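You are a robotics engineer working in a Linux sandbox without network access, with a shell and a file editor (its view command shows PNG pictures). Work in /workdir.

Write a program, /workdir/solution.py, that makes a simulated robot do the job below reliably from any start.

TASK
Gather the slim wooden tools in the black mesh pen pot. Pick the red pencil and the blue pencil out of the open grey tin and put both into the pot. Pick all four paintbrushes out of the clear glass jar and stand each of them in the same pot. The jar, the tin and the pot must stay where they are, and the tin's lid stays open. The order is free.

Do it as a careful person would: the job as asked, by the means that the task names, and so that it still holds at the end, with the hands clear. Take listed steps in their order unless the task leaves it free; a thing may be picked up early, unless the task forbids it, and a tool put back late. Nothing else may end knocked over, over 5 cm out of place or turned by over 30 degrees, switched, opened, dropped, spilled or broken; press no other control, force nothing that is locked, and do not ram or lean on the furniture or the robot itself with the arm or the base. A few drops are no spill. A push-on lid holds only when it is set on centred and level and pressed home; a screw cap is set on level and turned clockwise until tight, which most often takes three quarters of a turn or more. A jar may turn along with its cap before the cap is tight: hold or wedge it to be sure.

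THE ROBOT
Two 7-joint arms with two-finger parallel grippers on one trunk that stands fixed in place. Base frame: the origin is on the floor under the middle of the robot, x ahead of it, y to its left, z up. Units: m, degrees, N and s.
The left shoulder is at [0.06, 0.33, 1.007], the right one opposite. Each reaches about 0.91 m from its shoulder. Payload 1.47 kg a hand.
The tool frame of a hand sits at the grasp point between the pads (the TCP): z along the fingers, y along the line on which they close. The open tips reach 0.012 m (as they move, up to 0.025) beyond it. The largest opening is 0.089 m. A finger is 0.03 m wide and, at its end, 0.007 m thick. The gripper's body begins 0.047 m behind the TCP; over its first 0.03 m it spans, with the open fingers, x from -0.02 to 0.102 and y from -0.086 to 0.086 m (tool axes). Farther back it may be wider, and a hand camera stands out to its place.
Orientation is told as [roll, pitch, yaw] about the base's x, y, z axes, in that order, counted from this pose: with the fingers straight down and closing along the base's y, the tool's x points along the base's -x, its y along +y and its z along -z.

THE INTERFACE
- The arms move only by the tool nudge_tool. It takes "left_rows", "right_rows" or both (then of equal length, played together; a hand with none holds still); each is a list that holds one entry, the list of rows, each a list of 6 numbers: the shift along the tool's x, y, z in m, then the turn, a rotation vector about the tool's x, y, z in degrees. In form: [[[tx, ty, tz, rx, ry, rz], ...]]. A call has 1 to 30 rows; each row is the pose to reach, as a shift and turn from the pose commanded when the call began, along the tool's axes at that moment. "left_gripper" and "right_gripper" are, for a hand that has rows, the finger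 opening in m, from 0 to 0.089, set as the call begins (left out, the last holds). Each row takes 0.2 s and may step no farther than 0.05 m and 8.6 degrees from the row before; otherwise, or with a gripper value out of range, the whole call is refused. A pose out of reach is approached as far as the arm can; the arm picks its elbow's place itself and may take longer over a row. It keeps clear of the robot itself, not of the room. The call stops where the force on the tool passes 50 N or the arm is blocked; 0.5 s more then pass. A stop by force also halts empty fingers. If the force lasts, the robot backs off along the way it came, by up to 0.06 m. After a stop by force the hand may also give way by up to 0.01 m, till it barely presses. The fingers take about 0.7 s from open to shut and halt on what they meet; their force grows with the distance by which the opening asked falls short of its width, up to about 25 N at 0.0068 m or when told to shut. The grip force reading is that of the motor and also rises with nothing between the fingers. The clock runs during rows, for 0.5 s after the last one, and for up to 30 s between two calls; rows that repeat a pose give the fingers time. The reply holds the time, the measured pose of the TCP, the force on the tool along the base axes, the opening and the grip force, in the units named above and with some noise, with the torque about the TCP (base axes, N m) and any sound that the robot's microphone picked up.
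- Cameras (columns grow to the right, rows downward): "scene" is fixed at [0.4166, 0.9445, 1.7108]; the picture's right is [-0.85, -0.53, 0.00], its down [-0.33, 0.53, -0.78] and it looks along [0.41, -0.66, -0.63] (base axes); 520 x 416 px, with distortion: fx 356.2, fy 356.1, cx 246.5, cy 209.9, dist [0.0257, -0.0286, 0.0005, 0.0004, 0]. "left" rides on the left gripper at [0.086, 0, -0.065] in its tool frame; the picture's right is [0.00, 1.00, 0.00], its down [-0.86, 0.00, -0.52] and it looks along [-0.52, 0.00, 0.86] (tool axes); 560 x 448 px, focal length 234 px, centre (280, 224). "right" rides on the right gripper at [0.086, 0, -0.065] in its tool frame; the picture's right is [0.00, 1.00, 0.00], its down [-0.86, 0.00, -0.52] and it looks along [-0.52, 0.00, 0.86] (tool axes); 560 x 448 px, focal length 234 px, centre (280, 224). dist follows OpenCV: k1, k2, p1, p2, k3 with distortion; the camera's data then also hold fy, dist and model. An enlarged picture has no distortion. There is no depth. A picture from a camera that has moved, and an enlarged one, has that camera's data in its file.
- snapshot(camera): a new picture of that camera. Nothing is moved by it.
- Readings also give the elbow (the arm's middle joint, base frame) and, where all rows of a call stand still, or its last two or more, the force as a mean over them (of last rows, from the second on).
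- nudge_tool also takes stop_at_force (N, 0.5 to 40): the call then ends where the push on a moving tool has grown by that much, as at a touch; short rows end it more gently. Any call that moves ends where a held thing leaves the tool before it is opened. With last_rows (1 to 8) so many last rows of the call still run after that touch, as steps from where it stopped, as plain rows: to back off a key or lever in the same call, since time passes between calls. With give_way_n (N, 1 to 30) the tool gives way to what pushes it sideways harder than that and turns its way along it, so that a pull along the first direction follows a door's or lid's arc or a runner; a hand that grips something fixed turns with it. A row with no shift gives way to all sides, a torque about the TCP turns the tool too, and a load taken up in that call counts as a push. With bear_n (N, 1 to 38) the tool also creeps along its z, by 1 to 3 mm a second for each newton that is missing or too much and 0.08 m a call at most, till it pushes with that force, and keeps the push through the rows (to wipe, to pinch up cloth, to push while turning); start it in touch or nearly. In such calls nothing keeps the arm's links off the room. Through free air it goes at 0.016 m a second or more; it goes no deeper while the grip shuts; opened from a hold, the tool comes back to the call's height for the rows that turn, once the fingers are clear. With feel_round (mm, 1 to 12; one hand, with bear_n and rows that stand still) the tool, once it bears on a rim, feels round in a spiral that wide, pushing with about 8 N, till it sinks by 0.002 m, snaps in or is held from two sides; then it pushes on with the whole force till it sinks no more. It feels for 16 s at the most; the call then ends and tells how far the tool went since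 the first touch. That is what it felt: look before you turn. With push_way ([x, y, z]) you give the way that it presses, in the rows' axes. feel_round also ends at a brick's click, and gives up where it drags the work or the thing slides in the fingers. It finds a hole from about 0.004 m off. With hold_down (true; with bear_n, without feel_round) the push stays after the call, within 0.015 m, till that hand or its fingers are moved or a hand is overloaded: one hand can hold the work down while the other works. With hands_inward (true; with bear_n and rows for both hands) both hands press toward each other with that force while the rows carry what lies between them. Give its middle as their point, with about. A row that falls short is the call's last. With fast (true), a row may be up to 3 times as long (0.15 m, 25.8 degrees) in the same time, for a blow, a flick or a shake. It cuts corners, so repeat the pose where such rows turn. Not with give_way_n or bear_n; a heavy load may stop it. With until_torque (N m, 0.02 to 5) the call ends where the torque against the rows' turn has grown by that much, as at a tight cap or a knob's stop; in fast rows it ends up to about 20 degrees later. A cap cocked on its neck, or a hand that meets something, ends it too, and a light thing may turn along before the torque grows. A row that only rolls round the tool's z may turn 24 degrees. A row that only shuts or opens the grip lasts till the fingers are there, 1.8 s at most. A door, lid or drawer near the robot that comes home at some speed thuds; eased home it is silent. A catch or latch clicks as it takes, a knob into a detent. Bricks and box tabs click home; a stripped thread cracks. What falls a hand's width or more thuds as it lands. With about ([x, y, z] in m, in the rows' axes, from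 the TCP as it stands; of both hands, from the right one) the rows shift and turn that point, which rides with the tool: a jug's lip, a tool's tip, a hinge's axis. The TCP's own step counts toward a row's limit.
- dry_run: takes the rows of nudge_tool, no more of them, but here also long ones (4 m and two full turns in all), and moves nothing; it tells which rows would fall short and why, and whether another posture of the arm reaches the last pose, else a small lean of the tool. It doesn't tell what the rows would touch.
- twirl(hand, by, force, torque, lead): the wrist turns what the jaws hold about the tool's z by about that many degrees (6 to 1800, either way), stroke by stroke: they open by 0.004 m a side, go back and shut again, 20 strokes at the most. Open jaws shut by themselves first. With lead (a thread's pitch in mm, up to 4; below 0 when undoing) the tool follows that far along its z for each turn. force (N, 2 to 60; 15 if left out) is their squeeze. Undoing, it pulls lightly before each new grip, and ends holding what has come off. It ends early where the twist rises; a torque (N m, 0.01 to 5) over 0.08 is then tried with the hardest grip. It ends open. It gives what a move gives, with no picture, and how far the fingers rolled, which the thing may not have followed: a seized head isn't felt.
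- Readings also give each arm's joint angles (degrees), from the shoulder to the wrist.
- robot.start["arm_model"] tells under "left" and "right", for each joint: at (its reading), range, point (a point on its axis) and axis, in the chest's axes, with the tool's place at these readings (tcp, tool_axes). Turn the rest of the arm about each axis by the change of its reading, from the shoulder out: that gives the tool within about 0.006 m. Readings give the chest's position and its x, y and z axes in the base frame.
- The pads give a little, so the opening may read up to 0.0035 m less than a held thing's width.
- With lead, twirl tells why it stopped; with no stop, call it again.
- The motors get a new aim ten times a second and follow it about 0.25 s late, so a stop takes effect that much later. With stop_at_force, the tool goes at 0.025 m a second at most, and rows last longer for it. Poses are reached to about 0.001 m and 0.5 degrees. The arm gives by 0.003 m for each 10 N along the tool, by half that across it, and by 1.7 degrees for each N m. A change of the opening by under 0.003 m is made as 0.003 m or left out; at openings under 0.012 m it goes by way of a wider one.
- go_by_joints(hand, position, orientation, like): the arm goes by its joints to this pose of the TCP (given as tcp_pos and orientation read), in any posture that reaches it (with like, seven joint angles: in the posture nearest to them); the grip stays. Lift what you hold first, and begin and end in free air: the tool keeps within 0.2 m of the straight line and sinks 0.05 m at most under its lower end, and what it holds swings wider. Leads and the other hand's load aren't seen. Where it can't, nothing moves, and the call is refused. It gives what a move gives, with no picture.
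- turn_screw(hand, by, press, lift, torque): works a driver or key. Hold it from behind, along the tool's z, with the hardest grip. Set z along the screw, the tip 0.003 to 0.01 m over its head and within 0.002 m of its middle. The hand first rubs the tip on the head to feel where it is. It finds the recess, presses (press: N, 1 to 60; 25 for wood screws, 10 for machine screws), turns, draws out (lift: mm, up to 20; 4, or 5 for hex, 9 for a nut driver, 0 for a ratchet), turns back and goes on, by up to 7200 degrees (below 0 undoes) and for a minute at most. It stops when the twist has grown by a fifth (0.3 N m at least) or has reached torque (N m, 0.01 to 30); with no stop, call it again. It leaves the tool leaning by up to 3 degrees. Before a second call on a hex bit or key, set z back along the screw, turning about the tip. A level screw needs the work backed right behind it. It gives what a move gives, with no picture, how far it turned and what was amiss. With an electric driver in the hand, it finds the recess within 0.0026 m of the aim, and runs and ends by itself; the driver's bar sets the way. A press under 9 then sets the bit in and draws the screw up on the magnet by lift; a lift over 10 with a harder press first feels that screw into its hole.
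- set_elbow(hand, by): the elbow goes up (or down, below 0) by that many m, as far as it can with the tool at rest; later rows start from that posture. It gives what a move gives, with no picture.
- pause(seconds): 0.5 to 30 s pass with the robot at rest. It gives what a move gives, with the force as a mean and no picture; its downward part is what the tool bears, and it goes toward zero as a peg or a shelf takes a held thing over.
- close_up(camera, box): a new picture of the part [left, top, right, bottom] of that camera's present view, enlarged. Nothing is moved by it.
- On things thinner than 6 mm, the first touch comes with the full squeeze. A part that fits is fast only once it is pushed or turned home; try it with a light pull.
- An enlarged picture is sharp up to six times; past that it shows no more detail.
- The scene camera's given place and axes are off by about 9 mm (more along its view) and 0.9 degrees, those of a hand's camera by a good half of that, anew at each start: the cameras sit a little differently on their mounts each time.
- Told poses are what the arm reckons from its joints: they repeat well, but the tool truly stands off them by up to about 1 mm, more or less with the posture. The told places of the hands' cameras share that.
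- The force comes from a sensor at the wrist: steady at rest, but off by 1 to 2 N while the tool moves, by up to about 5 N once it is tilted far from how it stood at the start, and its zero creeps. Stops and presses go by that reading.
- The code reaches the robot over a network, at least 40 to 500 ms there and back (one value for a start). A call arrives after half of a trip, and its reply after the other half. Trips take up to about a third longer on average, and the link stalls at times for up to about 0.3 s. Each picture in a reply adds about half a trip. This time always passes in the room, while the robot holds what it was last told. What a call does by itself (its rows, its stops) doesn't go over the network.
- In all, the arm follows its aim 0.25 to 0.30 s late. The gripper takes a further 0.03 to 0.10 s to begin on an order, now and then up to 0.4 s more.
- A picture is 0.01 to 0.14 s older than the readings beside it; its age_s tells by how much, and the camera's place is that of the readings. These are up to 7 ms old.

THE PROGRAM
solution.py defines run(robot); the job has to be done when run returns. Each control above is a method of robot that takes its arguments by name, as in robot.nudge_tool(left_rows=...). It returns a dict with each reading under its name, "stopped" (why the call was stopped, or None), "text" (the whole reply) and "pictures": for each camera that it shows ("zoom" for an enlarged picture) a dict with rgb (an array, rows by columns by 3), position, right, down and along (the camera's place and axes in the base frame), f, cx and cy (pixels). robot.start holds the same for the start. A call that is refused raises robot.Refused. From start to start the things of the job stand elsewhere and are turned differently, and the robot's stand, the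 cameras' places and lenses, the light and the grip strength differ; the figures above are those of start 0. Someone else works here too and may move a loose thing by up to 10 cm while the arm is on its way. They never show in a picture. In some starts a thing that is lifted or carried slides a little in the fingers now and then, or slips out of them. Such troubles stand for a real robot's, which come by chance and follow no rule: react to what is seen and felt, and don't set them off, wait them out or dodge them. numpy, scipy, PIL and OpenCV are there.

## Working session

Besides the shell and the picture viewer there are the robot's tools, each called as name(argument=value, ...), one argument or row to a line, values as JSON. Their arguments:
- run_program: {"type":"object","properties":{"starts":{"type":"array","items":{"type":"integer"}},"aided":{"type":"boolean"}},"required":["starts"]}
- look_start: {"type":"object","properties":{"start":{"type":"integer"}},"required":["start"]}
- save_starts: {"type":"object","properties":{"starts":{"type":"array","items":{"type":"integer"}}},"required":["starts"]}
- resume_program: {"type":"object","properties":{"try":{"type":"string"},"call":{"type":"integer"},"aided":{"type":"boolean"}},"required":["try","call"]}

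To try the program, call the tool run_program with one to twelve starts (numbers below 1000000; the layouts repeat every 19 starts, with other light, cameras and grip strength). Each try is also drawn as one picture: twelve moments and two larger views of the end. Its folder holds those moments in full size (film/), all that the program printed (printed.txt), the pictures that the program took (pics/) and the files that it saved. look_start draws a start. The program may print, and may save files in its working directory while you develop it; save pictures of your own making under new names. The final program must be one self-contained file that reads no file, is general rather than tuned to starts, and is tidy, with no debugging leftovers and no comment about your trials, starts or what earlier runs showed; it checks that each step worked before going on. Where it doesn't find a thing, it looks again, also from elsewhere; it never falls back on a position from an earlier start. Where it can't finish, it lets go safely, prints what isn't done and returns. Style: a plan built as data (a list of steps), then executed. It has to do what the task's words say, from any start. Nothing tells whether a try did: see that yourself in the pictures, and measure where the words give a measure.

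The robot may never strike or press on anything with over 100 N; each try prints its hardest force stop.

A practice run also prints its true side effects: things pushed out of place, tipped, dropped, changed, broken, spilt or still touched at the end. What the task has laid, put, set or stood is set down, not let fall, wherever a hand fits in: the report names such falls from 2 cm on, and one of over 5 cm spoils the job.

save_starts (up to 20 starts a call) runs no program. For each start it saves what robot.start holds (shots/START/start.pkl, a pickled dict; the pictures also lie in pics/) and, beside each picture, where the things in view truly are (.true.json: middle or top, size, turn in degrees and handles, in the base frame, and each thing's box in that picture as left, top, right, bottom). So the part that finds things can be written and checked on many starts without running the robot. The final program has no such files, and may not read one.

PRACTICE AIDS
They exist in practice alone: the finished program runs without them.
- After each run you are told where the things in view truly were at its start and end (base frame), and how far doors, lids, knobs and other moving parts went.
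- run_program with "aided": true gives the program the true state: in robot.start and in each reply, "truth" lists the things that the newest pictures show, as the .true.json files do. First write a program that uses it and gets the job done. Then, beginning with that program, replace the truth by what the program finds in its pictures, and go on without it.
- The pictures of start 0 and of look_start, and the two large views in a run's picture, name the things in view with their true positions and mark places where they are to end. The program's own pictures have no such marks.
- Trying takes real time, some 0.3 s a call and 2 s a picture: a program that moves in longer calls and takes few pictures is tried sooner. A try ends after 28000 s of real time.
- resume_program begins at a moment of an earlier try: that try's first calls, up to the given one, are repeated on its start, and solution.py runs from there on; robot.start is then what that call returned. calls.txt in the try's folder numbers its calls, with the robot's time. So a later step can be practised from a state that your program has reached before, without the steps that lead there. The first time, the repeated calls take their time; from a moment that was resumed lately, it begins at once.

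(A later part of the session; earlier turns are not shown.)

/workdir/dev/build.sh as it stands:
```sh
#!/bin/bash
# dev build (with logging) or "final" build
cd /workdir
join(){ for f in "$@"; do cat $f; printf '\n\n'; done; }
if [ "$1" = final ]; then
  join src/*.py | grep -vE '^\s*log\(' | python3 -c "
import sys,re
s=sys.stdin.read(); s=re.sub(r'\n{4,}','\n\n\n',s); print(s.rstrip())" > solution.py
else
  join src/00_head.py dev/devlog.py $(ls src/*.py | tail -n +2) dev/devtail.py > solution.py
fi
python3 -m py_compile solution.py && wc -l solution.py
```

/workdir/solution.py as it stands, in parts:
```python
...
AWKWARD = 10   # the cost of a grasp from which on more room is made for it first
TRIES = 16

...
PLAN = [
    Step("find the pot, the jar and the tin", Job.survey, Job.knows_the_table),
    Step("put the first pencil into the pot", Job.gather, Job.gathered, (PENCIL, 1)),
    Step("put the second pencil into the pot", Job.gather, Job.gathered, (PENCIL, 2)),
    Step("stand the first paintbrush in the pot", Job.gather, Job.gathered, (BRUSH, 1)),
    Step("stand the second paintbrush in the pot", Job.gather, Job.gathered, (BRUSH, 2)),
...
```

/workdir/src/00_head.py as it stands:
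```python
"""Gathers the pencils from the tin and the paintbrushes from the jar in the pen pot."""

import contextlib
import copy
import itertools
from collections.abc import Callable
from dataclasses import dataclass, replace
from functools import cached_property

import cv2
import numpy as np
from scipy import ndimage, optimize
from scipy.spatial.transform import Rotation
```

View /workdir/runs/034_start126/film.png

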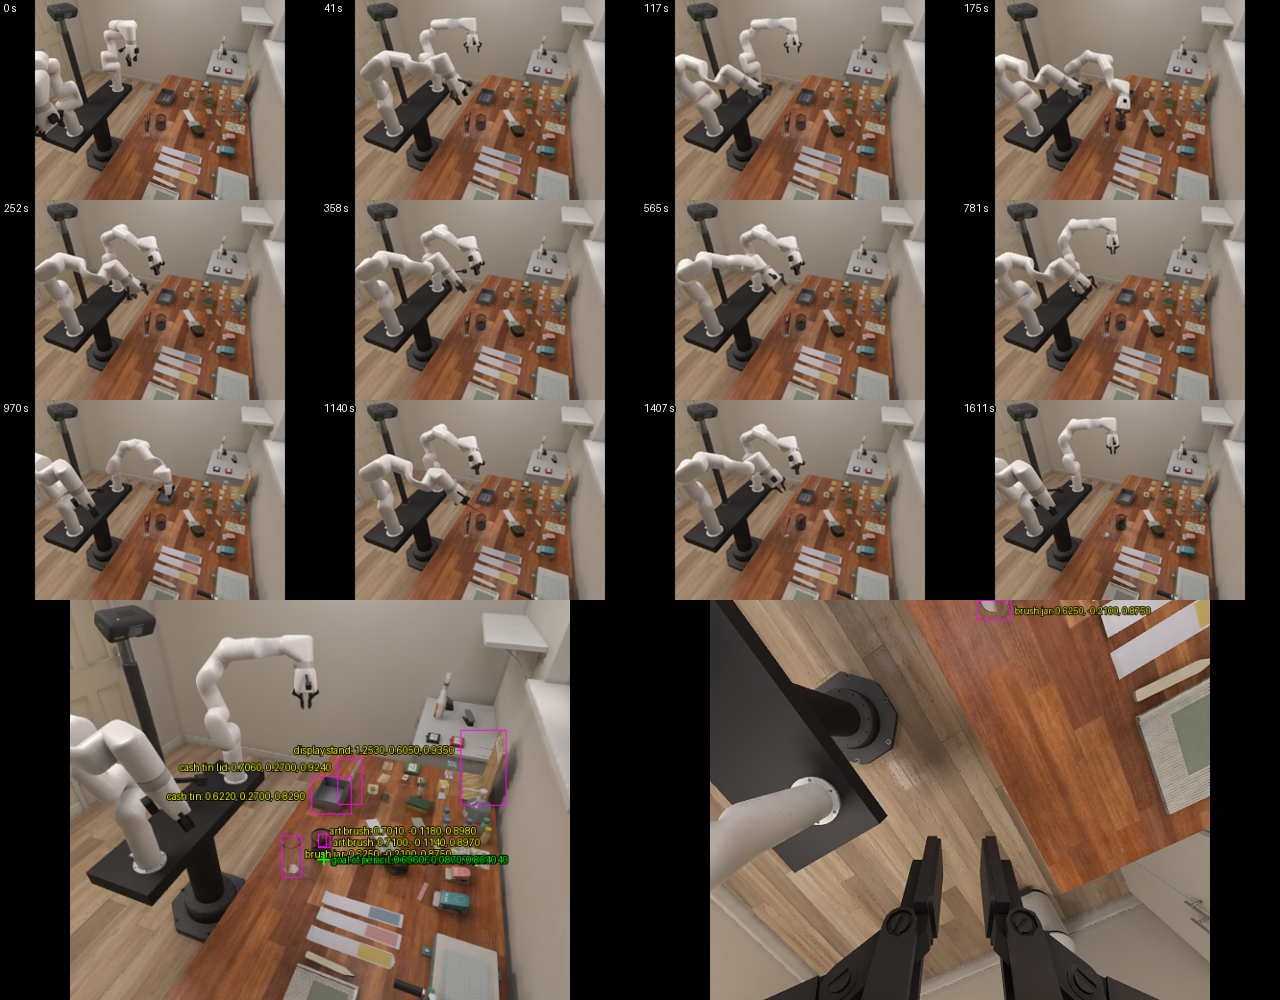

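```bash
cd /workdir && ls runs/034_start126 && cat runs/034_start126/printed.txt | cut -c1-150 && sed -n 1,140p runs/034_start126/calls.txt | cut -c1-140; cat src/30_hand.py
```

```text
calls.txt
film
film.png
pics
printed.txt
solution.py
Setback in trying to put the second pencil into the pot: the red pencil has been moved
Setback in trying to put the second pencil into the pot: there is no clear way for the left hand
Setback in trying to put the second pencil into the pot: there is no clear way for the left hand
Setback in trying to put the second pencil into the pot: there is no clear way for the left hand
Setback in trying to put the second pencil into the pot: there is no clear way for the left hand
Setback in trying to put the second pencil into the pot: there is no clear way for the left hand
Setback in trying to put the second pencil into the pot: there is no clear way for the left hand
Setback in trying to put the second pencil into the pot: there is no clear way for the left hand
Setback in trying to put the second pencil into the pot: there is no clear way for the left hand
Setback in trying to put the second pencil into the pot: there is no clear way for the left hand
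Setback in trying to put the second pencil into the pot: there is no clear way for the left hand
Setback in trying to put the second pencil into the pot: there is no clear way for the left hand
Setback in trying to put the second pencil into the pot: there is no clear way for the left hand
Setback in trying to put the second pencil into the pot: there is no clear way for the left hand
Setback in trying to put the second pencil into the pot: there was no room to take the red pencil
Setback in trying to put the second pencil into the pot: there was no room to take the red pencil
1 4.9 s nudge_tool
2 8.1 s nudge_tool
3 10.3 s nudge_tool
4 10.5 s snapshot
5 13.4 s nudge_tool
6 13.7 s snapshot
7 17.4 s nudge_tool
8 17.6 s snapshot
9 21.4 s nudge_tool
10 21.6 s snapshot
11 26.7 s nudge_tool
12 28.3 s nudge_tool
13 28.6 s snapshot
14 30.8 s nudge_tool
15 34.4 s nudge_tool
16 34.6 s snapshot
17 37.5 s nudge_tool
18 37.8 s snapshot
19 41.5 s nudge_tool
20 41.7 s snapshot
21 45.4 s nudge_tool
22 45.7 s snapshot
23 50.8 s nudge_tool
24 52.4 s nudge_tool
25 52.6 s snapshot
26 64.4 s nudge_tool
27 69.3 s nudge_tool
28 73.1 s nudge_tool
29 73.3 s close_up
30 76.3 s nudge_tool
31 76.6 s close_up
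32 81.9 s nudge_tool
33 82.2 s close_up
34 82.5 s close_up
35 89.4 s nudge_tool
36 89.6 s close_up
37 93.4 s nudge_tool
38 93.7 s close_up
39 99.0 s nudge_tool
40 102.0 s nudge_tool
41 102.3 s close_up
42 102.6 s close_up
43 108.5 s nudge_tool
44 113.8 s nudge_tool
45 116.6 s nudge_tool
46 120.8 s nudge_tool
47 121.0 s close_up
48 125.5 s nudge_tool
49 125.8 s close_up
50 126.2 s close_up
51 135.2 s nudge_tool
52 135.4 s close_up
53 137.6 s nudge_tool
54 137.9 s close_up
55 141.1 s nudge_tool
56 143.9 s nudge_tool
57 145.1 s nudge_tool
58 147.3 s nudge_tool
59 149.5 s nudge_tool
60 155.0 s nudge_tool
61 156.6 s nudge_tool
62 156.8 s close_up
63 157.2 s close_up
64 160.2 s nudge_tool
65 160.4 s close_up
66 160.8 s close_up
67 166.0 s nudge_tool
68 170.8 s nudge_tool
69 174.8 s nudge_tool
70 175.1 s close_up
71 175.4 s close_up
72 178.3 s nudge_tool
73 182.7 s nudge_tool
74 186.6 s nudge_tool
75 186.8 s close_up
76 190.7 s nudge_tool
77 191.0 s close_up
78 196.3 s nudge_tool
79 199.4 s nudge_tool
80 199.6 s close_up
81 200.0 s close_up
82 207.2 s nudge_tool
83 208.8 s nudge_tool
84 209.0 s close_up
85 213.4 s nudge_tool
86 213.6 s close_up
87 214.0 s close_up
88 222.6 s nudge_tool
89 222.8 s close_up
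90 225.0 s nudge_tool
91 225.2 s close_up
92 229.7 s nudge_tool
93 234.7 s nudge_tool
94 235.7 s nudge_tool
95 237.1 s set_elbow
96 242.3 s nudge_tool
97 244.3 s nudge_tool
98 247.8 s nudge_tool
99 248.1 s close_up
100 251.8 s nudge_tool
101 252.1 s close_up
102 255.3 s nudge_tool
103 255.5 s close_up
104 255.9 s close_up
105 262.2 s nudge_tool
106 265.8 s nudge_tool
107 270.3 s nudge_tool
108 270.6 s close_up
109 275.6 s nudge_tool
110 275.9 s close_up
111 276.3 s close_up
112 282.9 s nudge_tool
113 283.9 s nudge_tool
114 285.8 s set_elbow
115 291.1 s nudge_tool
116 292.1 s nudge_tool
117 296.2 s nudge_tool
118 296.4 s close_up
119 301.9 s nudge_tool
120 302.2 s close_up
121 304.8 s nudge_tool
122 305.1 s close_up
123 305.4 s close_up
124 311.9 s nudge_tool
125 317.1 s nudge_tool
126 319.5 s nudge_tool
127 323.0 s nudge_tool
128 323.3 s close_up
129 327.7 s nudge_tool
130 327.9 s close_up
131 328.3 s close_up
132 335.0 s nudge_tool
133 336.0 s nudge_tool
134 337.4 s set_elbow
135 342.9 s nudge_tool
136 343.9 s nudge_tool
137 347.7 s nudge_tool
138 347.9 s close_up
139 351.8 s nudge_tool
140 352.1 s close_up
# ---------------------------------------------------------------- moving a hand

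MARGIN = 0.02
LEADS = [(0.0, 0.0), (0.03, 0.0), (0.07, 0.0), (0.03, 0.06), (0.11, 0.0), (0.07, 0.11),   # up, back
         (0.13, 0.06), (0.17, 0.0), (0.0, 0.16), (0.16, 0.14), (0.22, 0.05), (0.24, 0.15)]
UPRIGHT, UNWOUND = np.radians([[-15, 0, 0, 78, 0, 80, 0], [-15, 10, 0, 68, 0, 80, 0]])   # joint angles
WOUND_UP = np.radians(95)   # the first joint gets this far if the elbow goes round the shoulder, not over it
FELL_SHORT = "fell short"
ARM_RAISES = (8, 14, 20)   # an arm that is stretched out can still turn up about its shoulder


class Trouble(Exception):
    """A step did not go as planned."""


class Hand:
    """One arm with its gripper and its camera."""

    def __init__(self, robot, name):
        self.robot, self.name, self.other = robot, name, None
        self.side = 1 if name == "left" else -1
        self.kinematics = Kinematics(robot.start, name)
        self.rest = pointing([0.42, 0.45 * self.side, 1.17], -60 * self.side, 15)
        self.held = None       # the stick in the fingers, in the tool frame
        self.way_back = None   # while the hand is in among the things, the pose in which it is clear of them
        self.read(robot.start)
        self.aim = self.pose
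        first = robot.start["pictures"][name]
        self.mount = np.linalg.inv(self.pose) @ camera_pose(first)
        self.lens = first["f"], first["cx"], first["cy"], first["rgb"].shape[1], first["rgb"].shape[0]
        self.mount_error, self.cast = np.eye(4), np.zeros(3, np.float32)

    def read(self, reply):
        axes = Rotation.from_euler("xyz", reply[f"{self.name}_orientation"], degrees=True).as_matrix()
        self.pose = pose(reply[f"{self.name}_tcp_pos"], axes @ FINGERS_DOWN)
        self.joints = np.radians(reply[f"{self.name}_joint angles"])
        self.posture = self.kinematics.plain(self.joints)
        self.opening = reply[f"{self.name}_finger_gap"]

    @property
    def parked(self):
        return length(self.rest[:3, 3] - self.pose[:3, 3]) < 0.01

    def shape(self):
        """The gripper and what it holds, as balls in the tool frame."""
        return np.vstack([hand_balls(self.opening)] + ([self.held.balls()] if self.held else []))

    def body(self):
        """Arm, gripper and load where they are now."""
        return np.vstack([placed([self.pose], self.shape())[0], arm_balls(self.kinematics, self.posture[None])[0]])

    def play(self, path, opening=None, **options):
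        """Goes through the poses, one to a row; returns why it was stopped, if it was."""
        if opening is not None:
            options[f"{self.name}_gripper"] = float(opening)
        for first in range(0, len(path), 20):
            part = path[first:first + 20]
            options[f"{self.name}_rows"] = [[step_between(self.aim, T).tolist() for T in part]]
            reply = self.robot.nudge_tool(**options)
            options.pop(f"{self.name}_gripper", None)
            self.read(reply)
            log("play", self, reply, part[-1])
            miss = step_between(part[-1], self.pose)
            if reply["stopped"] or length(miss[:3]) > 0.005 or length(miss[3:]) > 3:
                self.aim = self.pose
                return reply["stopped"] or FELL_SHORT
            self.aim = stepped(part[-1], 0.3 * miss)
        return None

    def set_opening(self, opening):
        self.play([self.aim] * 5, opening)

    def room_from_other(self, poses, postures):
        """Free distance to the other arm at each pose."""
        shape, other = self.shape(), self.other.body()
        own = np.concatenate([placed(poses, shape[(shape[:, 3] > 0.006) | (np.arange(len(shape)) % 4 == 0)]),
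                              arm_balls(self.kinematics, postures)], 1)
        other = other[(other[:, 3] > 0.015) | (np.arange(len(other)) % 6 == 0)]
        return (length(own[:, :, None, :3] - other[:, :3]) - own[:, :, None, 3] - other[:, 3]).min((1, 2))

    def room(self, world, poses, postures):
        """Free distance around hand, load and arm at each pose."""
        hand, arm = placed(poses, self.shape()), arm_balls(self.kinematics, postures)
        return np.minimum(world.room(hand), world.room(arm[:, 7:]))

    def can_go(self, reach, goal):
        """Whether the arm gets from a planned pose to the goal in a straight line."""
        return self.kinematics.follow(reach.posture, straight([reach.pose, goal])) is not None

    def leads(self, world, open_air, start, posture):
        """Straight ways from a pose up and back into the open air: (poses, postures), the shortest first."""
        shoulder = self.kinematics.shoulder
        home = unit((shoulder - start[:3, 3]) * [1, 1, 0])
        needed = min(self.room(world, [start], posture[None])[0] - 0.003, MARGIN)
        ends = [shifted(start, up * UP + back * home) for up, back in LEADS]
        ends += [pose(shoulder, turn(np.cross(UP, home), angle)) @ shifted(start, -shoulder) for angle in ARM_RAISES]
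        for end in ends:
            path = straight([start, end])
            if open_air.room(placed(path[-1:], self.shape()))[0] >= MARGIN:
                postures = self.kinematics.follow(posture, path)
                if postures is not None and self.room(world, path, postures).min() >= needed:
                    yield path, postures

    def route(self, world, goal, posture):
        """A clear path to the goal, or None. Where it can, it crosses above anything that may have been moved."""
        apart = min(self.room_from_other([self.aim], self.posture[None])[0] - 0.006, MARGIN)
        for above in (POT_HEIGHT + 0.005 if self.held else TALLEST - MARGIN, 0.0):
            open_air = replace(world, table=world.table + above)
            outs, ins = (list(self.leads(world, open_air, *end)) for end in ((self.aim, self.posture), (goal, posture)))
            for i, j in sorted(itertools.product(range(len(outs)), range(len(ins))), key=sum):
                (rise, rising), (sink, sinking) = outs[i], ins[j]
                swinging = line(rising[-1], sinking[-1], 0.05)
                swing = list(self.kinematics.forward(swinging)[0])
                path, postures = rise + swing + sink[::-1], np.vstack([rising, swinging, sinking[::-1]])
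                if (self.room(open_air, swing, swinging).min() >= MARGIN
                        and self.room_from_other(path[::2], postures[::2]).min() >= apart):
                    return paced([self.aim] + path + [goal], *((0.02, 6.0) if self.held else (0.04, 8.0)))
        return None

    def low_route(self, world, goal, posture):
        """A path that takes the load straight to the goal and no higher than need be, or None."""
        swinging = line(self.posture, posture, 0.04)
        poses = self.kinematics.forward(swinging)[0]
        middles = (poses @ np.r_[self.held.middle, 1])[:, :3]
        track = np.linspace(middles[0], middles[-1], len(poses)) * [1, 1, 0]
        poses[:, :3, 3] += track - middles
        open_air, shapes = replace(world, table=world.table + POT_HEIGHT - 0.01), placed(poses, self.shape())
        heights = world.table + np.arange(0.45, 0.1, -0.01)
        clear = np.cumprod([open_air.room(shapes + [0, 0, height, 0]) >= MARGIN for height in heights[1:]], 0)
        least = heights[clear.sum(0)]
        least[[0, -1]] = np.maximum(least[[0, -1]], middles[[0, -1], 2])
        way = np.linspace(0, length(track[-1] - track[0]) + 0.03 * length(posture - self.posture), len(poses))
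        poses[:, 2, 3] += (least - np.abs(way[:, None] - way)).max(1)   # it climbs and sinks on slopes of one in one
        rise, sink = [self.aim] + straight([self.aim, poses[0]]), straight([poses[-1], goal])
        path = rise + list(poses[1:]) + sink
        seeds = np.pad(swinging, ((len(rise) - 1, len(sink)), (0, 0)), "edge")
        postures, reached = self.kinematics.solve(np.array(path), seeds, 12)
        room, apart = self.room(world, path, postures), self.room_from_other(path[::2], postures[::2])
        if (reached.all() and postures[:, 5].min() > 0.15 and apart.min() >= min(apart[0] - 0.006, MARGIN)
                and room.min() >= min(room[0], room[-1], MARGIN) - 0.004):
            return paced(path, 0.02, 6.0)
        return None

    def raise_elbow(self):
        """The elbow sags as the arm moves; the plans count on its being up."""
        (easy,), _ = self.kinematics.postures([self.pose])
        wanted, now = self.kinematics.forward(np.array([easy, self.posture]))[1][:, 3, 2]
        if wanted - now > 0.015:
            reply = self.robot.set_elbow(hand=self.name, by=float(wanted - now))
            self.read(reply)
            log("play", self, reply, self.aim)

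    def unwind(self, world):
        """Turns the shoulder back into the middle of its range, with the upper arm upright so that the hand stays."""
        upright, goal = self.kinematics.forward(np.array([UPRIGHT, UNWOUND]))[0]
        path = self.route(world, upright, UPRIGHT)
        if path and not self.play(path + [upright]):
            self.raise_elbow()
            angles = Rotation.from_matrix(goal[:3, :3] @ FINGERS_DOWN).as_euler("xyz", degrees=True)
            with contextlib.suppress(self.robot.Refused):   # a wound-up arm can still work
                reply = self.robot.go_by_joints(hand=self.name, position=goal[:3, 3].tolist(),
                                                orientation=angles.tolist(), like=np.degrees(UNWOUND).tolist())
                self.read(reply)
                log("unwound", self, reply, goal)
                self.aim = self.pose

    def try_travel(self, world, goal, may_unwind=True):
        """Goes to the goal if there is a clear way; tells whether it got there."""
        self.raise_elbow()
        (posture,), (strain,) = self.kinematics.postures([goal])
        if not np.isfinite(strain):
            return False
        path = (self.held and self.low_route(world, goal, posture)) or self.route(world, goal, posture)
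        if not path:
            return False
        stopped = self.play(path + [goal])
        if stopped not in (None, FELL_SHORT):
            raise Trouble(f"the {self.name} hand did not get there ({stopped})")
        self.raise_elbow()
        if may_unwind and not self.held and abs(self.joints[0]) > WOUND_UP:
            self.unwind(world)
            return self.try_travel(world, goal, False)
        return not stopped

    def travel(self, world, goal):
        if not self.try_travel(world, goal):
            log("noroute", self, world, goal)
            raise Trouble(f"there is no clear way for the {self.name} hand")

    def go_straight(self, goal, shift=0.02, **options):
        stopped = self.play(straight([self.aim, goal], shift) + [goal], **options)
        if stopped:
            raise Trouble(f"the {self.name} hand did not get there ({stopped})")

    def touch(self, goal):
        """Feels its way toward the goal and stays where it first meets something; tells whether it did."""
        stopped = self.play(straight([self.aim, goal], 0.0007), stop_at_force=3)
        self.aim = self.pose
        return bool(stopped)

    def back_out(self):
        goal, self.way_back = self.way_back, None
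        if goal is not None:
            self.play(straight([self.aim, goal], 0.015), stop_at_force=10)

    @property
    def camera(self):
        return self.pose @ self.mount @ self.mount_error

    def faces(self, target):
        """Whether the target is well inside the camera's view."""
        return angle_between(target - self.camera[:3, 3], self.camera[:3, 2]) < 35

    def camera_at(self, target, azimuth, elevation, distance, spin):
        """The tool pose from which the camera sees the target clear of the fingers."""
        sight = level(azimuth) * np.cos(np.radians(elevation)) - UP * np.sin(np.radians(elevation))
        axes = pointing(target, azimuth, 90 - elevation, spin)[:3, :3] @ turn([0, 1, 0], 18)
        return pose(target - distance * sight - axes @ self.mount[:3, 3], axes)

    def go_and_see(self, world, target, azimuth, elevation, distance):
        """Takes the camera as near to this view of the target as it can; tells whether it did."""
        changes = list(itertools.product((0, -15, 15, -30, 30), (0, 12, 24), (0, 0.06), range(-135, 181, 45)))
        goals = np.array([self.camera_at(target, azimuth + a, elevation + e, distance + d, spin)
                          for a, e, d, spin in changes])
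        postures, strain = self.kinematics.postures(goals)
        apart = self.room_from_other(goals, postures)
        cost = (strain + np.abs(changes)[:, :3] @ [0.1, 0.1, 15] + 0.3 * length(postures - self.posture)
                + 40 * lack(apart, 0.1))
        cost[np.minimum(self.room(world, goals, postures), apart) < 0.03] = np.inf
        return any(self.try_travel(world, goals[i]) for i in np.argsort(cost)[:12] if np.isfinite(cost[i]))

    def picture(self, points=None):
        """A new picture, enlarged to the part that shows the points if any are given."""
        if points is None:
            return Picture(self.robot.snapshot(camera=self.name)["pictures"][self.name], self, 0.4)
        f, cx, cy, width, height = self.lens
        seen = carry(np.linalg.inv(self.camera), points)
        pixels = f * seen[:, :2] / np.maximum(seen[:, 2:], 0.01) + [cx, cy]
        size = np.array([width, height])
        half = size / 2 * np.clip(1.1 * (np.ptp(pixels, axis=0) / size).max(), 0.2, 1)
        centre = np.clip((pixels.min(0) + pixels.max(0)) / 2, half, size - half)
        box = np.r_[centre - half, centre + half].round().tolist()
        enlarged = self.robot.close_up(camera=self.name, box=box)["pictures"]["zoom"]
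        return Picture(enlarged, self, max(seen[:, 2].mean(), 0.1))


def paced(path, shift, angle):
    """The path in evenly spread rows no longer than this, without its first pose."""
    steps = [step_between(A, B) for A, B in zip(path, path[1:])]
    marks = np.cumsum([0] + [max(length(s[:3]) / shift, length(s[3:]) / angle, 1e-6) for s in steps])
    rows = []
    for mark in np.linspace(0, marks[-1], int(np.ceil(marks[-1])) + 1)[1:]:
        i = min(np.searchsorted(marks, mark), len(steps)) - 1
        rows.append(stepped(path[i], steps[i] * (mark - marks[i]) / (marks[i + 1] - marks[i])))
    return rows
```

```bash
cd /workdir && cat src/60_choose.py; cat dev/show.py; ls runs/034_start126/pics | sed -n 1,130p | grep png | tr '\n' ' '
```

```text
# ---------------------------------------------------------------- choosing grasps and places

FINGER_THICKNESS = 0.007
PAD_WIDTH, PAD_SHORT = 0.032, 0.001       # the pads end this far short of the tips
WIDE, SHUT, LOOSE = 0.015, 0.008, 0.022   # finger openings: round a tool, on it, and to let it go
EMPTY = 0.002                             # shut fingers that read less than this hold nothing
APPROACH, NEAR, RETREAT, HOVER = 0.13, 0.05, 0.09, 0.05


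@dataclass(frozen=True, eq=False)
class Reach:
    """A pose for a hand, with the stick as it then is in the room and in the tool frame."""
    hand: Hand
    pose: np.ndarray
    posture: np.ndarray
    stick: Stick
    held: Stick
    cost: float

    def back(self, distance):
        """The pose this far back along the fingers."""
        return shifted(self.pose, -distance * self.pose[:3, 2])

    @cached_property
    def approach(self):
        """How far back along the fingers the arm gets, up to the distance from which it likes to go in."""
        return next((d for d in (APPROACH, 0.09, NEAR) if self.hand.can_go(self, self.back(d))), 0.0)

    def corrected(self, held, shift):
        """The same for a stick that lies otherwise in the hand and a place that has shifted."""
        T = shifted(self.pose, shift) @ hold_frame(self.held) @ np.linalg.inv(hold_frame(held))
        return replace(self, pose=T, stick=held.moved(T), held=held)

    def over_rim(self, height):
        """The pose drawn out of the pot until the stick's foot is this high over the rim."""
        return shifted(self.pose, way_up(self.stick) * (POT_HEIGHT - POT_FLOOR + height))


def way_up(stick):
    """The way up from a place in the pot, per unit of height; steep, so that the foot passes the mouth's middle."""
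    way = stick.axis + 1.4 * UP
    return way / way[2]


def hold_frame(held):
    return frame(held.foot, [0, 1, 0], held.axis)


def all_round(stick, held, step):
    """The tool poses, all round the stick's axis, in which it lies in the hand as `held` does."""
    rolls = np.array([pose(0 * UP, turn(UP, roll)) for roll in range(0, 360, step)])
    return frame(stick.foot, across(stick.axis)[0], stick.axis) @ rolls @ np.linalg.inv(hold_frame(held))


def swept(shape, way, distances):
    """The balls of a shape at each of these distances along a way."""
    return np.vstack([shape + np.r_[distance * way, 0] for distance in distances])


def crowding(world, shapes, give):
    """What it costs to take up this room. Vessels are kept clear of; loose tools may yield by `give`."""
    vessels = replace(world, sticks=()).room(shapes, table=False)
    tools = World(sticks=world.sticks).room(shapes, table=False)
    cost = 300 * lack(vessels, 0.008) + 300 * lack(tools, 0.004) + 500 * lack(tools, 0.0)
    return np.where((vessels > 0.002) & (tools > -give), cost, np.inf)


def pinching(world, poses):
    """What it costs that other things come near the space between the open pads, where they would be gripped too."""
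    between = balls(lattice([-0.01, 0.01], [0.0], fingertip(SHUT) - np.array([0.007, 0.02, 0.035])), WIDE / 2)
    costs = np.where(replace(world, sticks=()).room(placed(poses, between), table=False) > 0, 0.0, np.inf)
    if not world.sticks:
        return costs
    others = placed(np.linalg.inv(poses), np.vstack([stick.balls() for stick in world.sticks]))[..., :3]
    gap = box_distance(others - UP * (fingertip(SHUT) - 0.035), [PAD_WIDTH / 2, WIDE / 2, 0.035]).min(1)
    return costs + np.where(gap > 0.0015, 1500 * lack(gap, 0.007), np.inf)


def easiest(hand, world, poses, costs, count):
    """Of the cheapest poses, those that the arm reaches: (cost, index, posture), the best first."""
    facing = poses[:, :3, 2] @ unit((poses[0, :3, 3] - hand.kinematics.shoulder) * [1, 1, 0] - 0.4 * UP)
    chosen = np.argsort(costs - 2 * facing)[:count]
    postures, strain = hand.kinematics.postures(poses[chosen])
    arm = world.room(arm_balls(hand.kinematics, postures)[:, 7:])
    total = costs[chosen] + strain + np.where(arm > 0.01, 50 * lack(arm, 0.04), np.inf)
    return [(total[i], chosen[i], postures[i]) for i in np.argsort(total) if np.isfinite(total[i])]


def holds(stick, grip, bites):
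    """Ways for a stick to lie between the pads, with the tips this far past its axis: (held stick, cost)."""
    for slant, bite, way in itertools.product((-12, 0, 12, 24, 36), bites, (1, -1)):
        sin, cos = np.sin(np.radians(slant)), np.cos(np.radians(slant))
        axis = np.array([way * cos, 0, -sin])
        depth = fingertip(SHUT) - (bite - PAD_WIDTH / 2 * abs(sin)) / cos
        contact = (bite - PAD_SHORT) / max(abs(sin) * cos, 0.01)
        cost = 400 * lack(contact, 0.022) + 250 * lack(bite, 0.012) + 25 * abs(grip - stick.kind.grips[0]) + (way < 0)
        yield replace(stick, foot=depth * UP - grip * axis, axis=axis), cost


def lowest_point(poses):
    """The height of the lowest part of an open hand at each pose."""
    outer = WIDE / 2 + FINGER_THICKNESS
    tips = balls(lattice([-PAD_WIDTH / 2, PAD_WIDTH / 2], [-outer, outer], [fingertip(WIDE)]), 0.0)
    return (placed(poses, np.vstack([tips, hand_balls(WIDE)])) @ [0, 0, 1, -1]).min(1)


def way_out(world, stick):
    """The shift that takes a stick clear of everything around it."""
    standing = world.in_jar(stick) or world.in_pot(stick)
    way = stick.axis * np.sign(stick.axis[2]) if standing else UP
    distances = np.arange(0.05, 0.27 if standing else 0.13, 0.01)
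    room = world.without(stick).room(placed([pose(d * way, np.eye(3)) for d in distances], stick.balls()))
    tight = room[:-1] < min(MARGIN, room.max())
    return way * distances[np.flatnonzero(np.r_[True, tight])[-1]]


def grasp_poses(world, stick, grip):
    """Poses in which the open fingers are round a stick this far from its foot: (pose, held stick, cost)."""
    spot, open_hand = stick.at(grip), swept(hand_balls(WIDE), -UP, (0, 0.035))
    around, flat = world.without(stick).near(spot, 0.22), world.is_low(spot)
    for held, cost in holds(stick, grip, [stick.kind.radius] if flat else [0.005, 0.007, 0.010, 0.014]):
        poses = all_round(stick, held, 2 if flat else 6)
        height = lowest_point(poses) - world.floor(spot)
        fits = (poses[:, 2, 2] < 0.1) & (height > 0.002)
        if flat:
            fits = (poses[:, 2, 2] < 0) & (np.abs(poses[:, 2, 1]) < 0.16)
            poses[:, 2, 3] -= height
        if fits.any():
            poses = poses[fits]
            costs = (cost + flat * 25 * np.abs(poses[:, 2, 1]) + pinching(around, poses)
                     + crowding(around, placed(poses, open_hand), -0.002 if flat else 0.004))
            yield from ((T, held, c) for T, c in zip(poses, costs) if np.isfinite(c))


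def grasps(hands, world, stick, grips):
    """Ways to take a stick at these distances from its foot, the best first."""
    options = [option for grip in grips for option in grasp_poses(world, stick, grip)]
    if not options:
        return []
    poses, helds, costs = zip(*options)
    found = [Reach(hand, poses[i], posture, stick, helds[i], cost + 3 * lack(hand.side * stick.foot[1], 0.1))
             for hand in hands
             for cost, i, posture in easiest(hand, world, np.array(poses), np.array(costs), 250)]
    return sorted(found, key=lambda reach: reach.cost)


def into_the_open(world, stick):
    """The sideways shift that takes a lying stick to where the hand has more room for it."""
    def gain(way):
        shifts = np.outer(np.arange(0.0, 0.065, 0.002), way)
        spots = balls(stick.middle + shifts, 0.0)[:, None]
        vessels, tools = replace(world, sticks=()), World(sticks=world.without(stick).sticks)
        room = np.minimum(np.minimum(vessels.room(spots, table=False), 3 * tools.room(spots, table=False)), 0.06)
        return shifts[np.cumprod(np.diff(room) > 0.0005).sum()]
    side = unit(np.cross(stick.axis, UP))
    return max(gain(side), gain(-side), key=length)


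def rolling_poses(stick, way):
    """Poses with shut fingertips on a lying stick: (pose, how far it rolls this way under them, cost)."""
    corners = lattice([-PAD_WIDTH / 2, PAD_WIDTH / 2], [-FINGER_THICKNESS, FINGER_THICKNESS], [fingertip(0.0)])
    radius, closings = stick.kind.radius, (way, -way, stick.axis, -stick.axis)
    for lean, aside, closing in itertools.product(range(0, 40, 4), (0.0, -0.2, 0.2, -0.4, 0.4), closings):
        sin, cos = np.sin(np.radians(lean)), np.cos(np.radians(lean))
        T = frame(0 * UP, closing, aside * stick.axis - cos * UP - sin * way)
        tips = carry(T, corners.reshape(4, 3))
        low, rear, span = tips[:, 2].min(), (tips @ way).min(), np.ptp(tips @ way)
        along = tips[tips[:, 2] < low + 0.001].mean(0) @ stick.axis
        for overlap in np.arange(0.002, span - 0.004, 0.0015):
            rise = (radius - sin * (span - overlap)) / cos   # of the tips' lowest edge over the stick's axis
            roll = min(overlap + radius * sin, (rise + radius - 0.001) / max(sin, 0.01))
            if roll > 0.002:
                shift = stick.middle + (rise - low) * UP - (rear + overlap) * way - along * stick.axis
                yield shifted(T, shift), roll, 0.15 * lean + 6 * abs(aside)


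def best_rolling(hands, world, stick):
    """How to roll a lying stick into the open: (reach, stroke), or None. It goes half as far as the hand."""
    shift = into_the_open(world, stick)
    if not world.is_low(stick.middle) or length(shift) < 0.008:
        return None
    way, around = unit(shift), world.without(stick).near(stick.middle, 0.25)
    if around.tin is not None:   # the stick shows better than the wall where the wall cannot be
        overlap = lack(World(tin=around.tin).room(stick.balls(), False), 0)
        around = replace(around, tin=shifted(around.tin, -way * overlap))
    shape = hand_balls(0.0)
    shape[shape[:, 2] > fingertip(0.0) - 0.012, 3] -= 0.002   # the very tips may touch a wall
    poses, rolls, costs = (np.array(column) for column in zip(*rolling_poses(stick, way)))
    strokes = np.outer(2 * np.minimum(rolls, length(shift)), way)
    free = [around.room(placed(poses, shape) + part * balls(strokes, 0.0)[:, None], False) > 0.002
            for part in (0.25, 0.5, 0.75, 1)]
    strokes *= np.cumprod(free, 0).mean(0)[:, None]
    alone = World(sticks=around.sticks).room(placed(poses, hand_balls(0.0)), False) > 0.0015
    costs += crowding(around, placed(poses, swept(shape, -UP, (0, 0.03))), 0.0)
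    costs += np.where(alone & free[0], 400 * lack(length(strokes), 0.045), np.inf)
    found = [(Reach(hand, poses[i], posture, stick, None, cost), strokes[i])
             for hand in hands for cost, i, posture in easiest(hand, world, poses, costs, 150)]
    found.sort(key=lambda pair: pair[0].cost)
    return next(((reach, stroke) for reach, stroke in found if reach.approach == APPROACH), None)


def slots(world, stick):
    """The best places for a stick in the pot, leaning so that it has little left to settle: (stick, cost)."""
    bottom = world.pot + UP * (POT_FLOOR + 0.003)
    feet = np.vstack([ring(bottom, 0.031 - np.interp(0.0, *stick.kind.profile), 24), ring(bottom, 0.016, 8)])
    mouths = world.pot + UP * POT_HEIGHT + ring(0 * UP, 0.025, 24)
    places = [replace(stick, foot=foot, axis=unit(mouth - foot)) for foot in feet for mouth in mouths
              if length((mouth - foot)[:2]) > 0.022]
    shapes = np.array([swept(s.balls(), way_up(s), np.arange(0.0, 0.13, 0.02)) for s in places])
    axes = np.array([s.axis for s in places])
    away = unit(axes[:, :2]) @ unit(world.pot[:2])
    footroom = World(sticks=world.sticks).room(shapes[:, ::len(stick.balls())], table=False)
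    costs = (25 * (axes[:, 2] - axes[:, 2].min()) + 1.5 * (1 - away) + 700 * lack(footroom, 0.010)
             + crowding(replace(world, pot=None), shapes, 0.008))
    return [(places[i], costs[i]) for i in np.argsort(costs)[:70] if np.isfinite(costs[i])]


def placings(hand, world, held, places):
    """Ways for a hand to stand the stick that it holds in one of these places, the best first."""
    leaving, coming = swept(hand_balls(LOOSE), -UP, (0, 0.035)), hand_balls(SHUT)
    around = world.near(world.pot + UP * 0.15, 0.22)
    eye = lookout(hand.other, world)
    sight = level(azimuth_of(world.pot - eye))
    options = []
    for place, cost in places:
        poses = all_round(place, held, 15)
        poses = poses[(poses[:, 2, 2] < 0.0) & (np.abs(poses[:, :3, 1] @ sight) > 0.45)]
        if len(poses):
            above = [placed(poses, coming) + np.r_[height * way_up(place), 0] for height in (0.025, 0.05)]
            unseen = hidden(place.at(np.arange(0.0, 0.11, 0.02)), eye, placed(poses, coming[coming[:, 3] > 0.008]))
            costs = (cost + crowding(around, np.hstack([placed(poses, leaving)] + above), 0.002)
                     + 3 * lack(np.abs(poses[:, :3, 1] @ sight), 0.75) + 3 * unseen)
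            options += [(T, place, c) for T, c in zip(poses, costs) if np.isfinite(c)]
    if not options:
        return
    poses, sticks, costs = zip(*options)
    for cost, i, posture in easiest(hand, world, np.array(poses), np.array(costs), 200)[:40]:
        reach = Reach(hand, poses[i], posture, sticks[i], held, cost)
        if hand.can_go(reach, reach.over_rim(HOVER)) and hand.can_go(reach, reach.back(RETREAT)):
            yield reach


def layings(hand, world):
    """Poses in which a hand lays the stick that it holds on the free table between jar and tin, the best first."""
    way = unit(world.tin[:3, 3] - world.jar)
    spots = [spot + aside * np.cross(way, UP)
             for spot in line(world.jar, world.tin[:3, 3], 0.04) for aside in (-0.05, 0, 0.05)]
    sticks = [replace(hand.held, foot=spot + 0.006 * UP - axis * hand.held.kind.length / 2, axis=axis)
              for spot in spots for axis in (way, -way)]
    poses = np.vstack([all_round(stick, hand.held, 15) for stick in sticks])
    poses = poses[poses[:, 2, 2] < -0.5]
    poses[:, 2, 3] += lack(lowest_point(poses), world.table + 0.002)
    costs = 200 * lack(world.room(placed(poses, hand.shape()), table=False), 0.04) + 10 * np.abs(poses[:, 2, 1])
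    return [poses[i] for _, i, _ in easiest(hand, world, poses, costs, 100)]


def lookout(hand, world):
    """From where a hand's camera watches the pot: from its own side, past the tin's lid and the jar's brushes."""
    screens = replace(world.without(*world.potted), pot=None)
    eyes = world.pot + UP * 0.36 - 0.34 * level(azimuth_of(world.pot) - hand.side * np.array([65, 55, 80, 45, 35]))
    gaps = [screens.room(balls(line(world.pot + UP * POT_HEIGHT, eye, 0.005), 0.0), table=False) for eye in eyes]
    return eyes[np.minimum(gaps, 0.025).argmax()]


def hidden(points, eye, shapes):
    """The share of the points that each set of balls hides from the eye."""
    offsets = shapes[:, None, :, :3] - points[:, None]
    along = np.einsum("spbi,pi->spb", offsets, unit(eye - points))
    return ((along > 0) & ((offsets ** 2).sum(-1) - along ** 2 < shapes[:, None, :, 3] ** 2)).any(-1).mean(-1)


def ranked(options, tried):
    """The grasps, the best first; poses like those that were tried in vain cost more."""
    def repeats(grasp):
        return sum(length(step_between(T, grasp.pose) / np.repeat([0.01, 20], 3)) < 1 for T in tried)
    return sorted((replace(g, cost=g.cost + 2 * repeats(g)) for g in options), key=lambda g: g.cost)


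def can_lift(world, grasp):
    return grasp.approach > 0 and grasp.hand.can_go(grasp, shifted(grasp.pose, way_out(world, grasp.stick)))


def best_grasp(hands, world, sticks, tried):
    """The best way to take one of these sticks that also lets the hand stand it in the pot, or None."""
    places, ends, best = slots(world, sticks[0]), {}, (np.inf, None)
    for grasp in ranked([g for stick in sticks for g in grasps(hands, world, stick, stick.kind.grips)], tried):
        if len(ends) >= 10 and best[1]:
            break
        key = (grasp.hand, *grasp.held.axis.round(2))
        if key not in ends:
            ways = placings(grasp.hand, world.without(grasp.stick), grasp.held, places)
            ends[key] = next((placing.cost for placing in ways), np.inf)
        if grasp.cost + ends[key] < best[0] and grasp.approach == APPROACH and can_lift(world, grasp):
            best = grasp.cost + ends[key], grasp
    return best[1]


def any_grasp(hands, world, sticks, tried):
    """The best way to take one of these sticks anywhere along its length, or None."""
    options = [grasp for stick in sticks for grip in line(0.015, stick.kind.paint[1], 0.015)
               for grasp in grasps(hands, world, stick, [grip])]
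    return next((grasp for grasp in ranked(options, tried) if can_lift(world, grasp)), None)
import sys
exec(open('/workdir/dev/rl.py').read())
r=Run(sys.argv[1]); idx=[int(a) for a in sys.argv[2:]]
montage([r.pic(i).rgb for i in idx],'dev/m.png',3 if len(idx)>4 else 2)
000_left.png 000_right.png 000_scene.png 005_left.png 008_left.png 010_left.png 013_left.png 017_left.png 021_right.png 023_right.png 026_right.png 028_right.png 032_right.png 038_zoom.png 040_zoom.png 043_zoom.png 044_zoom.png 047_zoom.png 049_zoom.png 053_zoom.png 054_zoom.png 061_zoom.png 064_zoom.png 065_zoom.png 068_zoom.png 070_zoom.png 080_zoom.png 081_zoom.png 083_zoom.png 084_zoom.png 090_zoom.png 091_zoom.png 096_zoom.png 098_zoom.png 102_zoom.png 103_zoom.png 106_zoom.png 109_zoom.png 110_zoom.png 112_zoom.png 115_zoom.png 124_zoom.png 127_zoom.png 129_zoom.png 130_zoom.png 135_zoom.png 137_zoom.png 138_zoom.png 146_zoom.png 149_zoom.png 151_zoom.png 152_zoom.png 158_zoom.png 160_zoom.png 161_zoom.png 169_zoom.png 171_zoom.png 175_zoom.png 176_zoom.png 182_zoom.png 184_zoom.png 185_zoom.png 192_zoom.png 194_zoom.png 196_zoom.png 
```

```bash
cd /workdir && cat dev/devlog.py dev/devtail.py; sed -n 100,170p src/10_geometry.py
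```

```text
import pickle, time, atexit
LOGF=open('log.txt','w'); T0=time.time(); META={'pics':[],'events':[]}; TRUTH={}; CTX={'step':''}
def note(*a):
    print(*a,file=LOGF); LOGF.flush()
def mm(v): return np.round(1000*np.asarray(v,float)).astype(int).tolist()
def sdesc(s): return '%s %.2f foot%s mid%s lean %.0f to %.0f'%(s.name,s.score,mm(s.foot),mm(s.middle),angle_between(s.axis,UP),azimuth_of(s.axis))
def hdesc(h):
    grip=-h.foot[0]/h.axis[0]; return 'grip %.1f slant %.1f way %d depth %.1f'%(1000*grip,-np.degrees(np.arcsin(h.axis[2])),np.sign(h.axis[0]),1000*(fingertip(0.008)-h.at(grip)[2]))
def rdesc(g):
    z=g.pose[:3,2]
    return '%s c=%.1f at %s head %.0f down %.0f q=%s | %s | %s'%(g.hand.name,g.cost,mm(g.pose[:3,3]),azimuth_of(z),-np.degrees(np.arcsin(z[2])),np.degrees(g.posture).round().astype(int).tolist(),hdesc(g.held),sdesc(g.stick))
def truth():
    t=TRUTH.get('now')
    if t: note('      truth',' '.join('%s%s%s'%(x['name'].split()[-1],mm(x.get('centre',x.get('top'))),x.get('tilt','')) for x in t if x['name'] in('pencil','art brush','pen pot','brush jar','cash tin')))
def plain(s): return (s.kind.name,s.colour,s.foot,s.axis,s.score)
def save():
    pickle.dump(META,open('meta.pkl','wb'))
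def log(what,*a):
    if what=='play':
        hand,reply,goal=a
        m=step_between(goal,hand.pose)
        extra=' '.join(l for l in reply['text'].split('\n') if 'sound' in l.lower() or 'hear' in l.lower())
        note('    play',hand.name[0],'t=%.1f'%reply['time_s'],mm(reply[hand.name+'_tcp_pos']),'miss %.1f %.1f'%(1000*length(m[:3]),length(m[3:])),'gap',hand.opening,'F',reply[hand.name+'_wrist_force'],np.round(reply[hand.name+'_joint angles']).astype(int).tolist(),reply['stopped'] or '',extra)
    elif what=='unwound': note('  UNWOUND'); log('play',*a)
    elif what=='picture':
        p=a[0]; h=p.hand
        if not getattr(h.robot,'_wrapped',False):
            pass
        META['pics'].append(dict(hand=h.name,told=p.told,f=p.f,centre=p.centre,robot=p.robot.astype(np.float32),range=p.range,tool=h.pose,opening=h.opening,step=CTX['step'],truth=TRUTH.get('now')))
    elif what=='step':
        CTX['step']=a[0]; note('== %s (real %.0f s, pic %d)'%(a[0],time.time()-T0,len(META['pics']))); CTX['job']=a[1]
    elif what=='survey':
        table,pot,ps,jar,js,tin,ts=a
        note('  survey table %.4f pot %s %.2f bunch %s %.3f tin %s %.2f'%(table,mm(pot),ps,mm(jar),js,None if tin is None else mm(tin[:3,3]),ts))
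        META['table']=table; META['hands']={h.name:(h.mount_error,h.cast) for h in CTX['job'].hands}
    elif what=='vessel':
        note('  vessel',a[0].__name__,mm(a[1]),'%.2f'%a[2],'pic',len(META['pics']))
    elif what=='sticks':
        for s in a[1]: note('  seen in',a[0],sdesc(s))
        truth()
        w=CTX['job'].world
        META['events'].append(dict(what=a[0],pic=len(META['pics']),n=CTX.get('n'),found=[plain(s) for s in a[1]],known=[plain(s) for s in w.sticks],pot=w.pot,jar=w.jar,tin=w.tin)); save()
    elif what in('grasp','placing'):
        note(' ',what,rdesc(a[0]),'(real %.0f)'%(time.time()-T0))
    elif what=='raking': note('  raking',a[0].hand.name,'%.1f'%a[0].cost,mm(a[0].pose[:3,3]),np.degrees(a[0].posture).round().tolist())
    elif what=='aim':
        note('  aim %.2f side %.1f along %.1f'%(a[0].score,1000*a[1],1000*a[2]),'pic',len(META['pics']))
    elif what=='load':
        hand,held,base,c=a
        note('  load',hdesc(held),'|',sdesc(held.moved(hand.pose)),'| pot',mm(base),'%.2f'%c,'pic',len(META['pics'])); truth()
        w=CTX['job'].world
        META['events'].append(dict(what='load',pic=len(META['pics']),hand=hand.name,pose=hand.pose,opening=hand.opening,before=plain(hand.held),found=[plain(held)],known=[plain(s) for s in w.sticks],pot=base,jar=w.jar,tin=w.tin)); save()
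    elif what=='noroute':
        hand,w,goal=a
        META['events'].append(dict(what='noroute',pic=len(META['pics']),hand=hand.name,goal=goal,known=[plain(s) for s in w.sticks],pot=w.pot,jar=w.jar,tin=w.tin,table=w.table,
            hands={h.name:(h.aim,h.posture,h.opening,h.held and plain(h.held)) for h in (hand,hand.other)})); save()
    elif what=='looked': CTX['n']=len(a[0])
    elif what in('calibration','fit'): pass
    else: note(' ',what,*a)
class Spy:
    def __init__(s,r): s._r=r; s.start=r.start; s.Refused=r.Refused
    def __getattr__(s,n):
        f=getattr(s._r,n)
        def g(**k):
            out=f(**k)
            if out.get('pictures') and 'truth' in out: TRUTH['now']=out['truth']
            if n in('nudge_tool','set_elbow'):
                odd=[l for l in out['text'].split('\n') if not l.startswith(('time_s','left','right','chest','stopped','truth'))]
                if n=='set_elbow': note('    ELBOW',round(k['by'],3))
                if odd: note('    TEXT',' / '.join(odd)[:300])
            return out
        return g
_run=run
def run(robot):
    try: _run(Spy(robot))
    finally:
        save(); note('end real %.0f s'%(time.time()-T0))
    """One arm's joints, for foreseeing which poses it reaches and where its links go."""

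    EASY = np.radians([15, 0, 0, 70, 0, 50, 0])
    WEIGHT = np.array([0.4, 0.3, 1.0, 0.1, 0.6, 0.1, 0.25])

    def __init__(self, start, hand):
        model = start["arm_model"][hand]
        chest = pose(start["chest position"], np.transpose(start["chest axes"]))
        self.axes = unit(model["axis"]) @ chest[:3, :3].T
        self.points = carry(chest, np.array(model["point"]))
        self.at = np.radians(model["at"])
        self.low, self.high = np.radians(np.transpose(model["range"]) + [[6], [-6]])
        self.low[3] = np.radians(26)   # the arm never stretches out fully
        _, y, z = model["tool_axes"]
        self.tool = chest @ frame(model["tcp"], y, z)
        self.shoulder = self.points[0]

    def plain(self, q):
        """The shoulder holds the upper arm in any place by two sets of angles; this is the plainer one."""
        half_turn = np.pi * np.sign(q[0] - q[2])
        twin = np.r_[q[0] - half_turn, -q[1], q[2] + half_turn, q[3:]]
        return min(q, twin, key=lambda angles: length(angles - self.EASY))

    def forward(self, q):
        """Tool poses, joint points and joint axes for an array of postures."""
        R, t = np.broadcast_to(np.eye(3), (len(q), 3, 3)), np.zeros((len(q), 3))
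        points, axes = [], []
        for axis, point, by in zip(self.axes, self.points, (q - self.at).T):
            points.append(R @ point + t)
            axes.append(R @ axis)
            R = R @ Rotation.from_rotvec(by[:, None] * axis).as_matrix()
            t = points[-1] - R @ point
        T = np.tile(np.eye(4), (len(q), 1, 1))
        T[:, :3, :3], T[:, :3, 3] = R @ self.tool[:3, :3], R @ self.tool[:3, 3] + t
        return T, np.stack(points, 1), np.stack(axes, 1)

    def solve(self, goals, q, rounds, relax=0.0):
        """Postures near q for the goal poses, and which of them are reached."""
        for i in range(rounds + 1):
            T, points, axes = self.forward(q)
            twist = Rotation.from_matrix(goals[:, :3, :3] @ T[:, :3, :3].transpose(0, 2, 1))
            miss = np.hstack([goals[:, :3, 3] - T[:, :3, 3], 0.3 * twist.as_rotvec()])
            if i == rounds:
                return q, length(miss) < 0.002
            J = np.concatenate([np.cross(axes, T[:, None, :3, 3] - points), 0.3 * axes], 2)
            inverse = J @ np.linalg.inv(J.transpose(0, 2, 1) @ J + 1e-4 * np.eye(6))
            drift = (relax if i < rounds - 4 else 0.0) * self.WEIGHT * (self.EASY - q)
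            dq = drift + np.einsum("nij,nj->ni", inverse, miss - np.einsum("nij,ni->nj", J, drift))
            dq /= np.maximum(1, np.abs(dq).max(1, keepdims=True) / 0.35)
            q = np.clip(q + dq, self.low, self.high)

    def postures(self, goals):
        """The easiest posture for each goal pose, and its strain (infinite if out of reach)."""
        seeds = self.EASY + np.radians([[0, 0, 0, 0, 0, 0, roll] for roll in (-110, 0, 110)])
        goals = np.asarray(goals)
        q, reached = self.solve(np.repeat(goals, len(seeds), 0), np.tile(seeds, (len(goals), 1)), 40, 0.5)
        near_limit = np.maximum(0, 0.35 - np.minimum(q - self.low, self.high - q))
        near_limit[:, 5] = np.maximum(0, 0.55 - q[:, 5])   # a nearly straight wrist may flip over
        strain = (q - self.EASY) ** 2 @ self.WEIGHT + 20 * (near_limit ** 2).sum(1)
        strain = np.where(reached & (q[:, 5] > 0.15), strain, np.inf).reshape(len(goals), -1)
        best = strain.argmin(1) + np.arange(len(goals)) * len(seeds)
        return q[best], strain.min(1)

    def follow(self, q, path):
        """The postures along a short path that begins near posture q, or None if it leaves the reach."""
        postures, reached = self.solve(np.array(path), np.tile(q, (len(path), 1)), 8)
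        return postures if reached.all() else None
```

```bash
cd /workdir && dev/build.sh && sed -i 's/^TRIES = 16/TRIES = 3/' solution.py && python3 - <<'E'
import cv2,numpy as np
ims=[cv2.resize(cv2.imread('/workdir/runs/034_start126/pics/%s_zoom.png'%n),(560,448)) for n in ('102','103','106','109','110','112')]
cv2.imwrite('/workdir/dev/m.png',np.vstack([np.hstack(ims[:3]),np.hstack(ims[3:])]))
E
cat >> solution.py <<'E'
PLAN[:] = PLAN[:1] + PLAN[2:3]
E
```

```text
2065 solution.py
```

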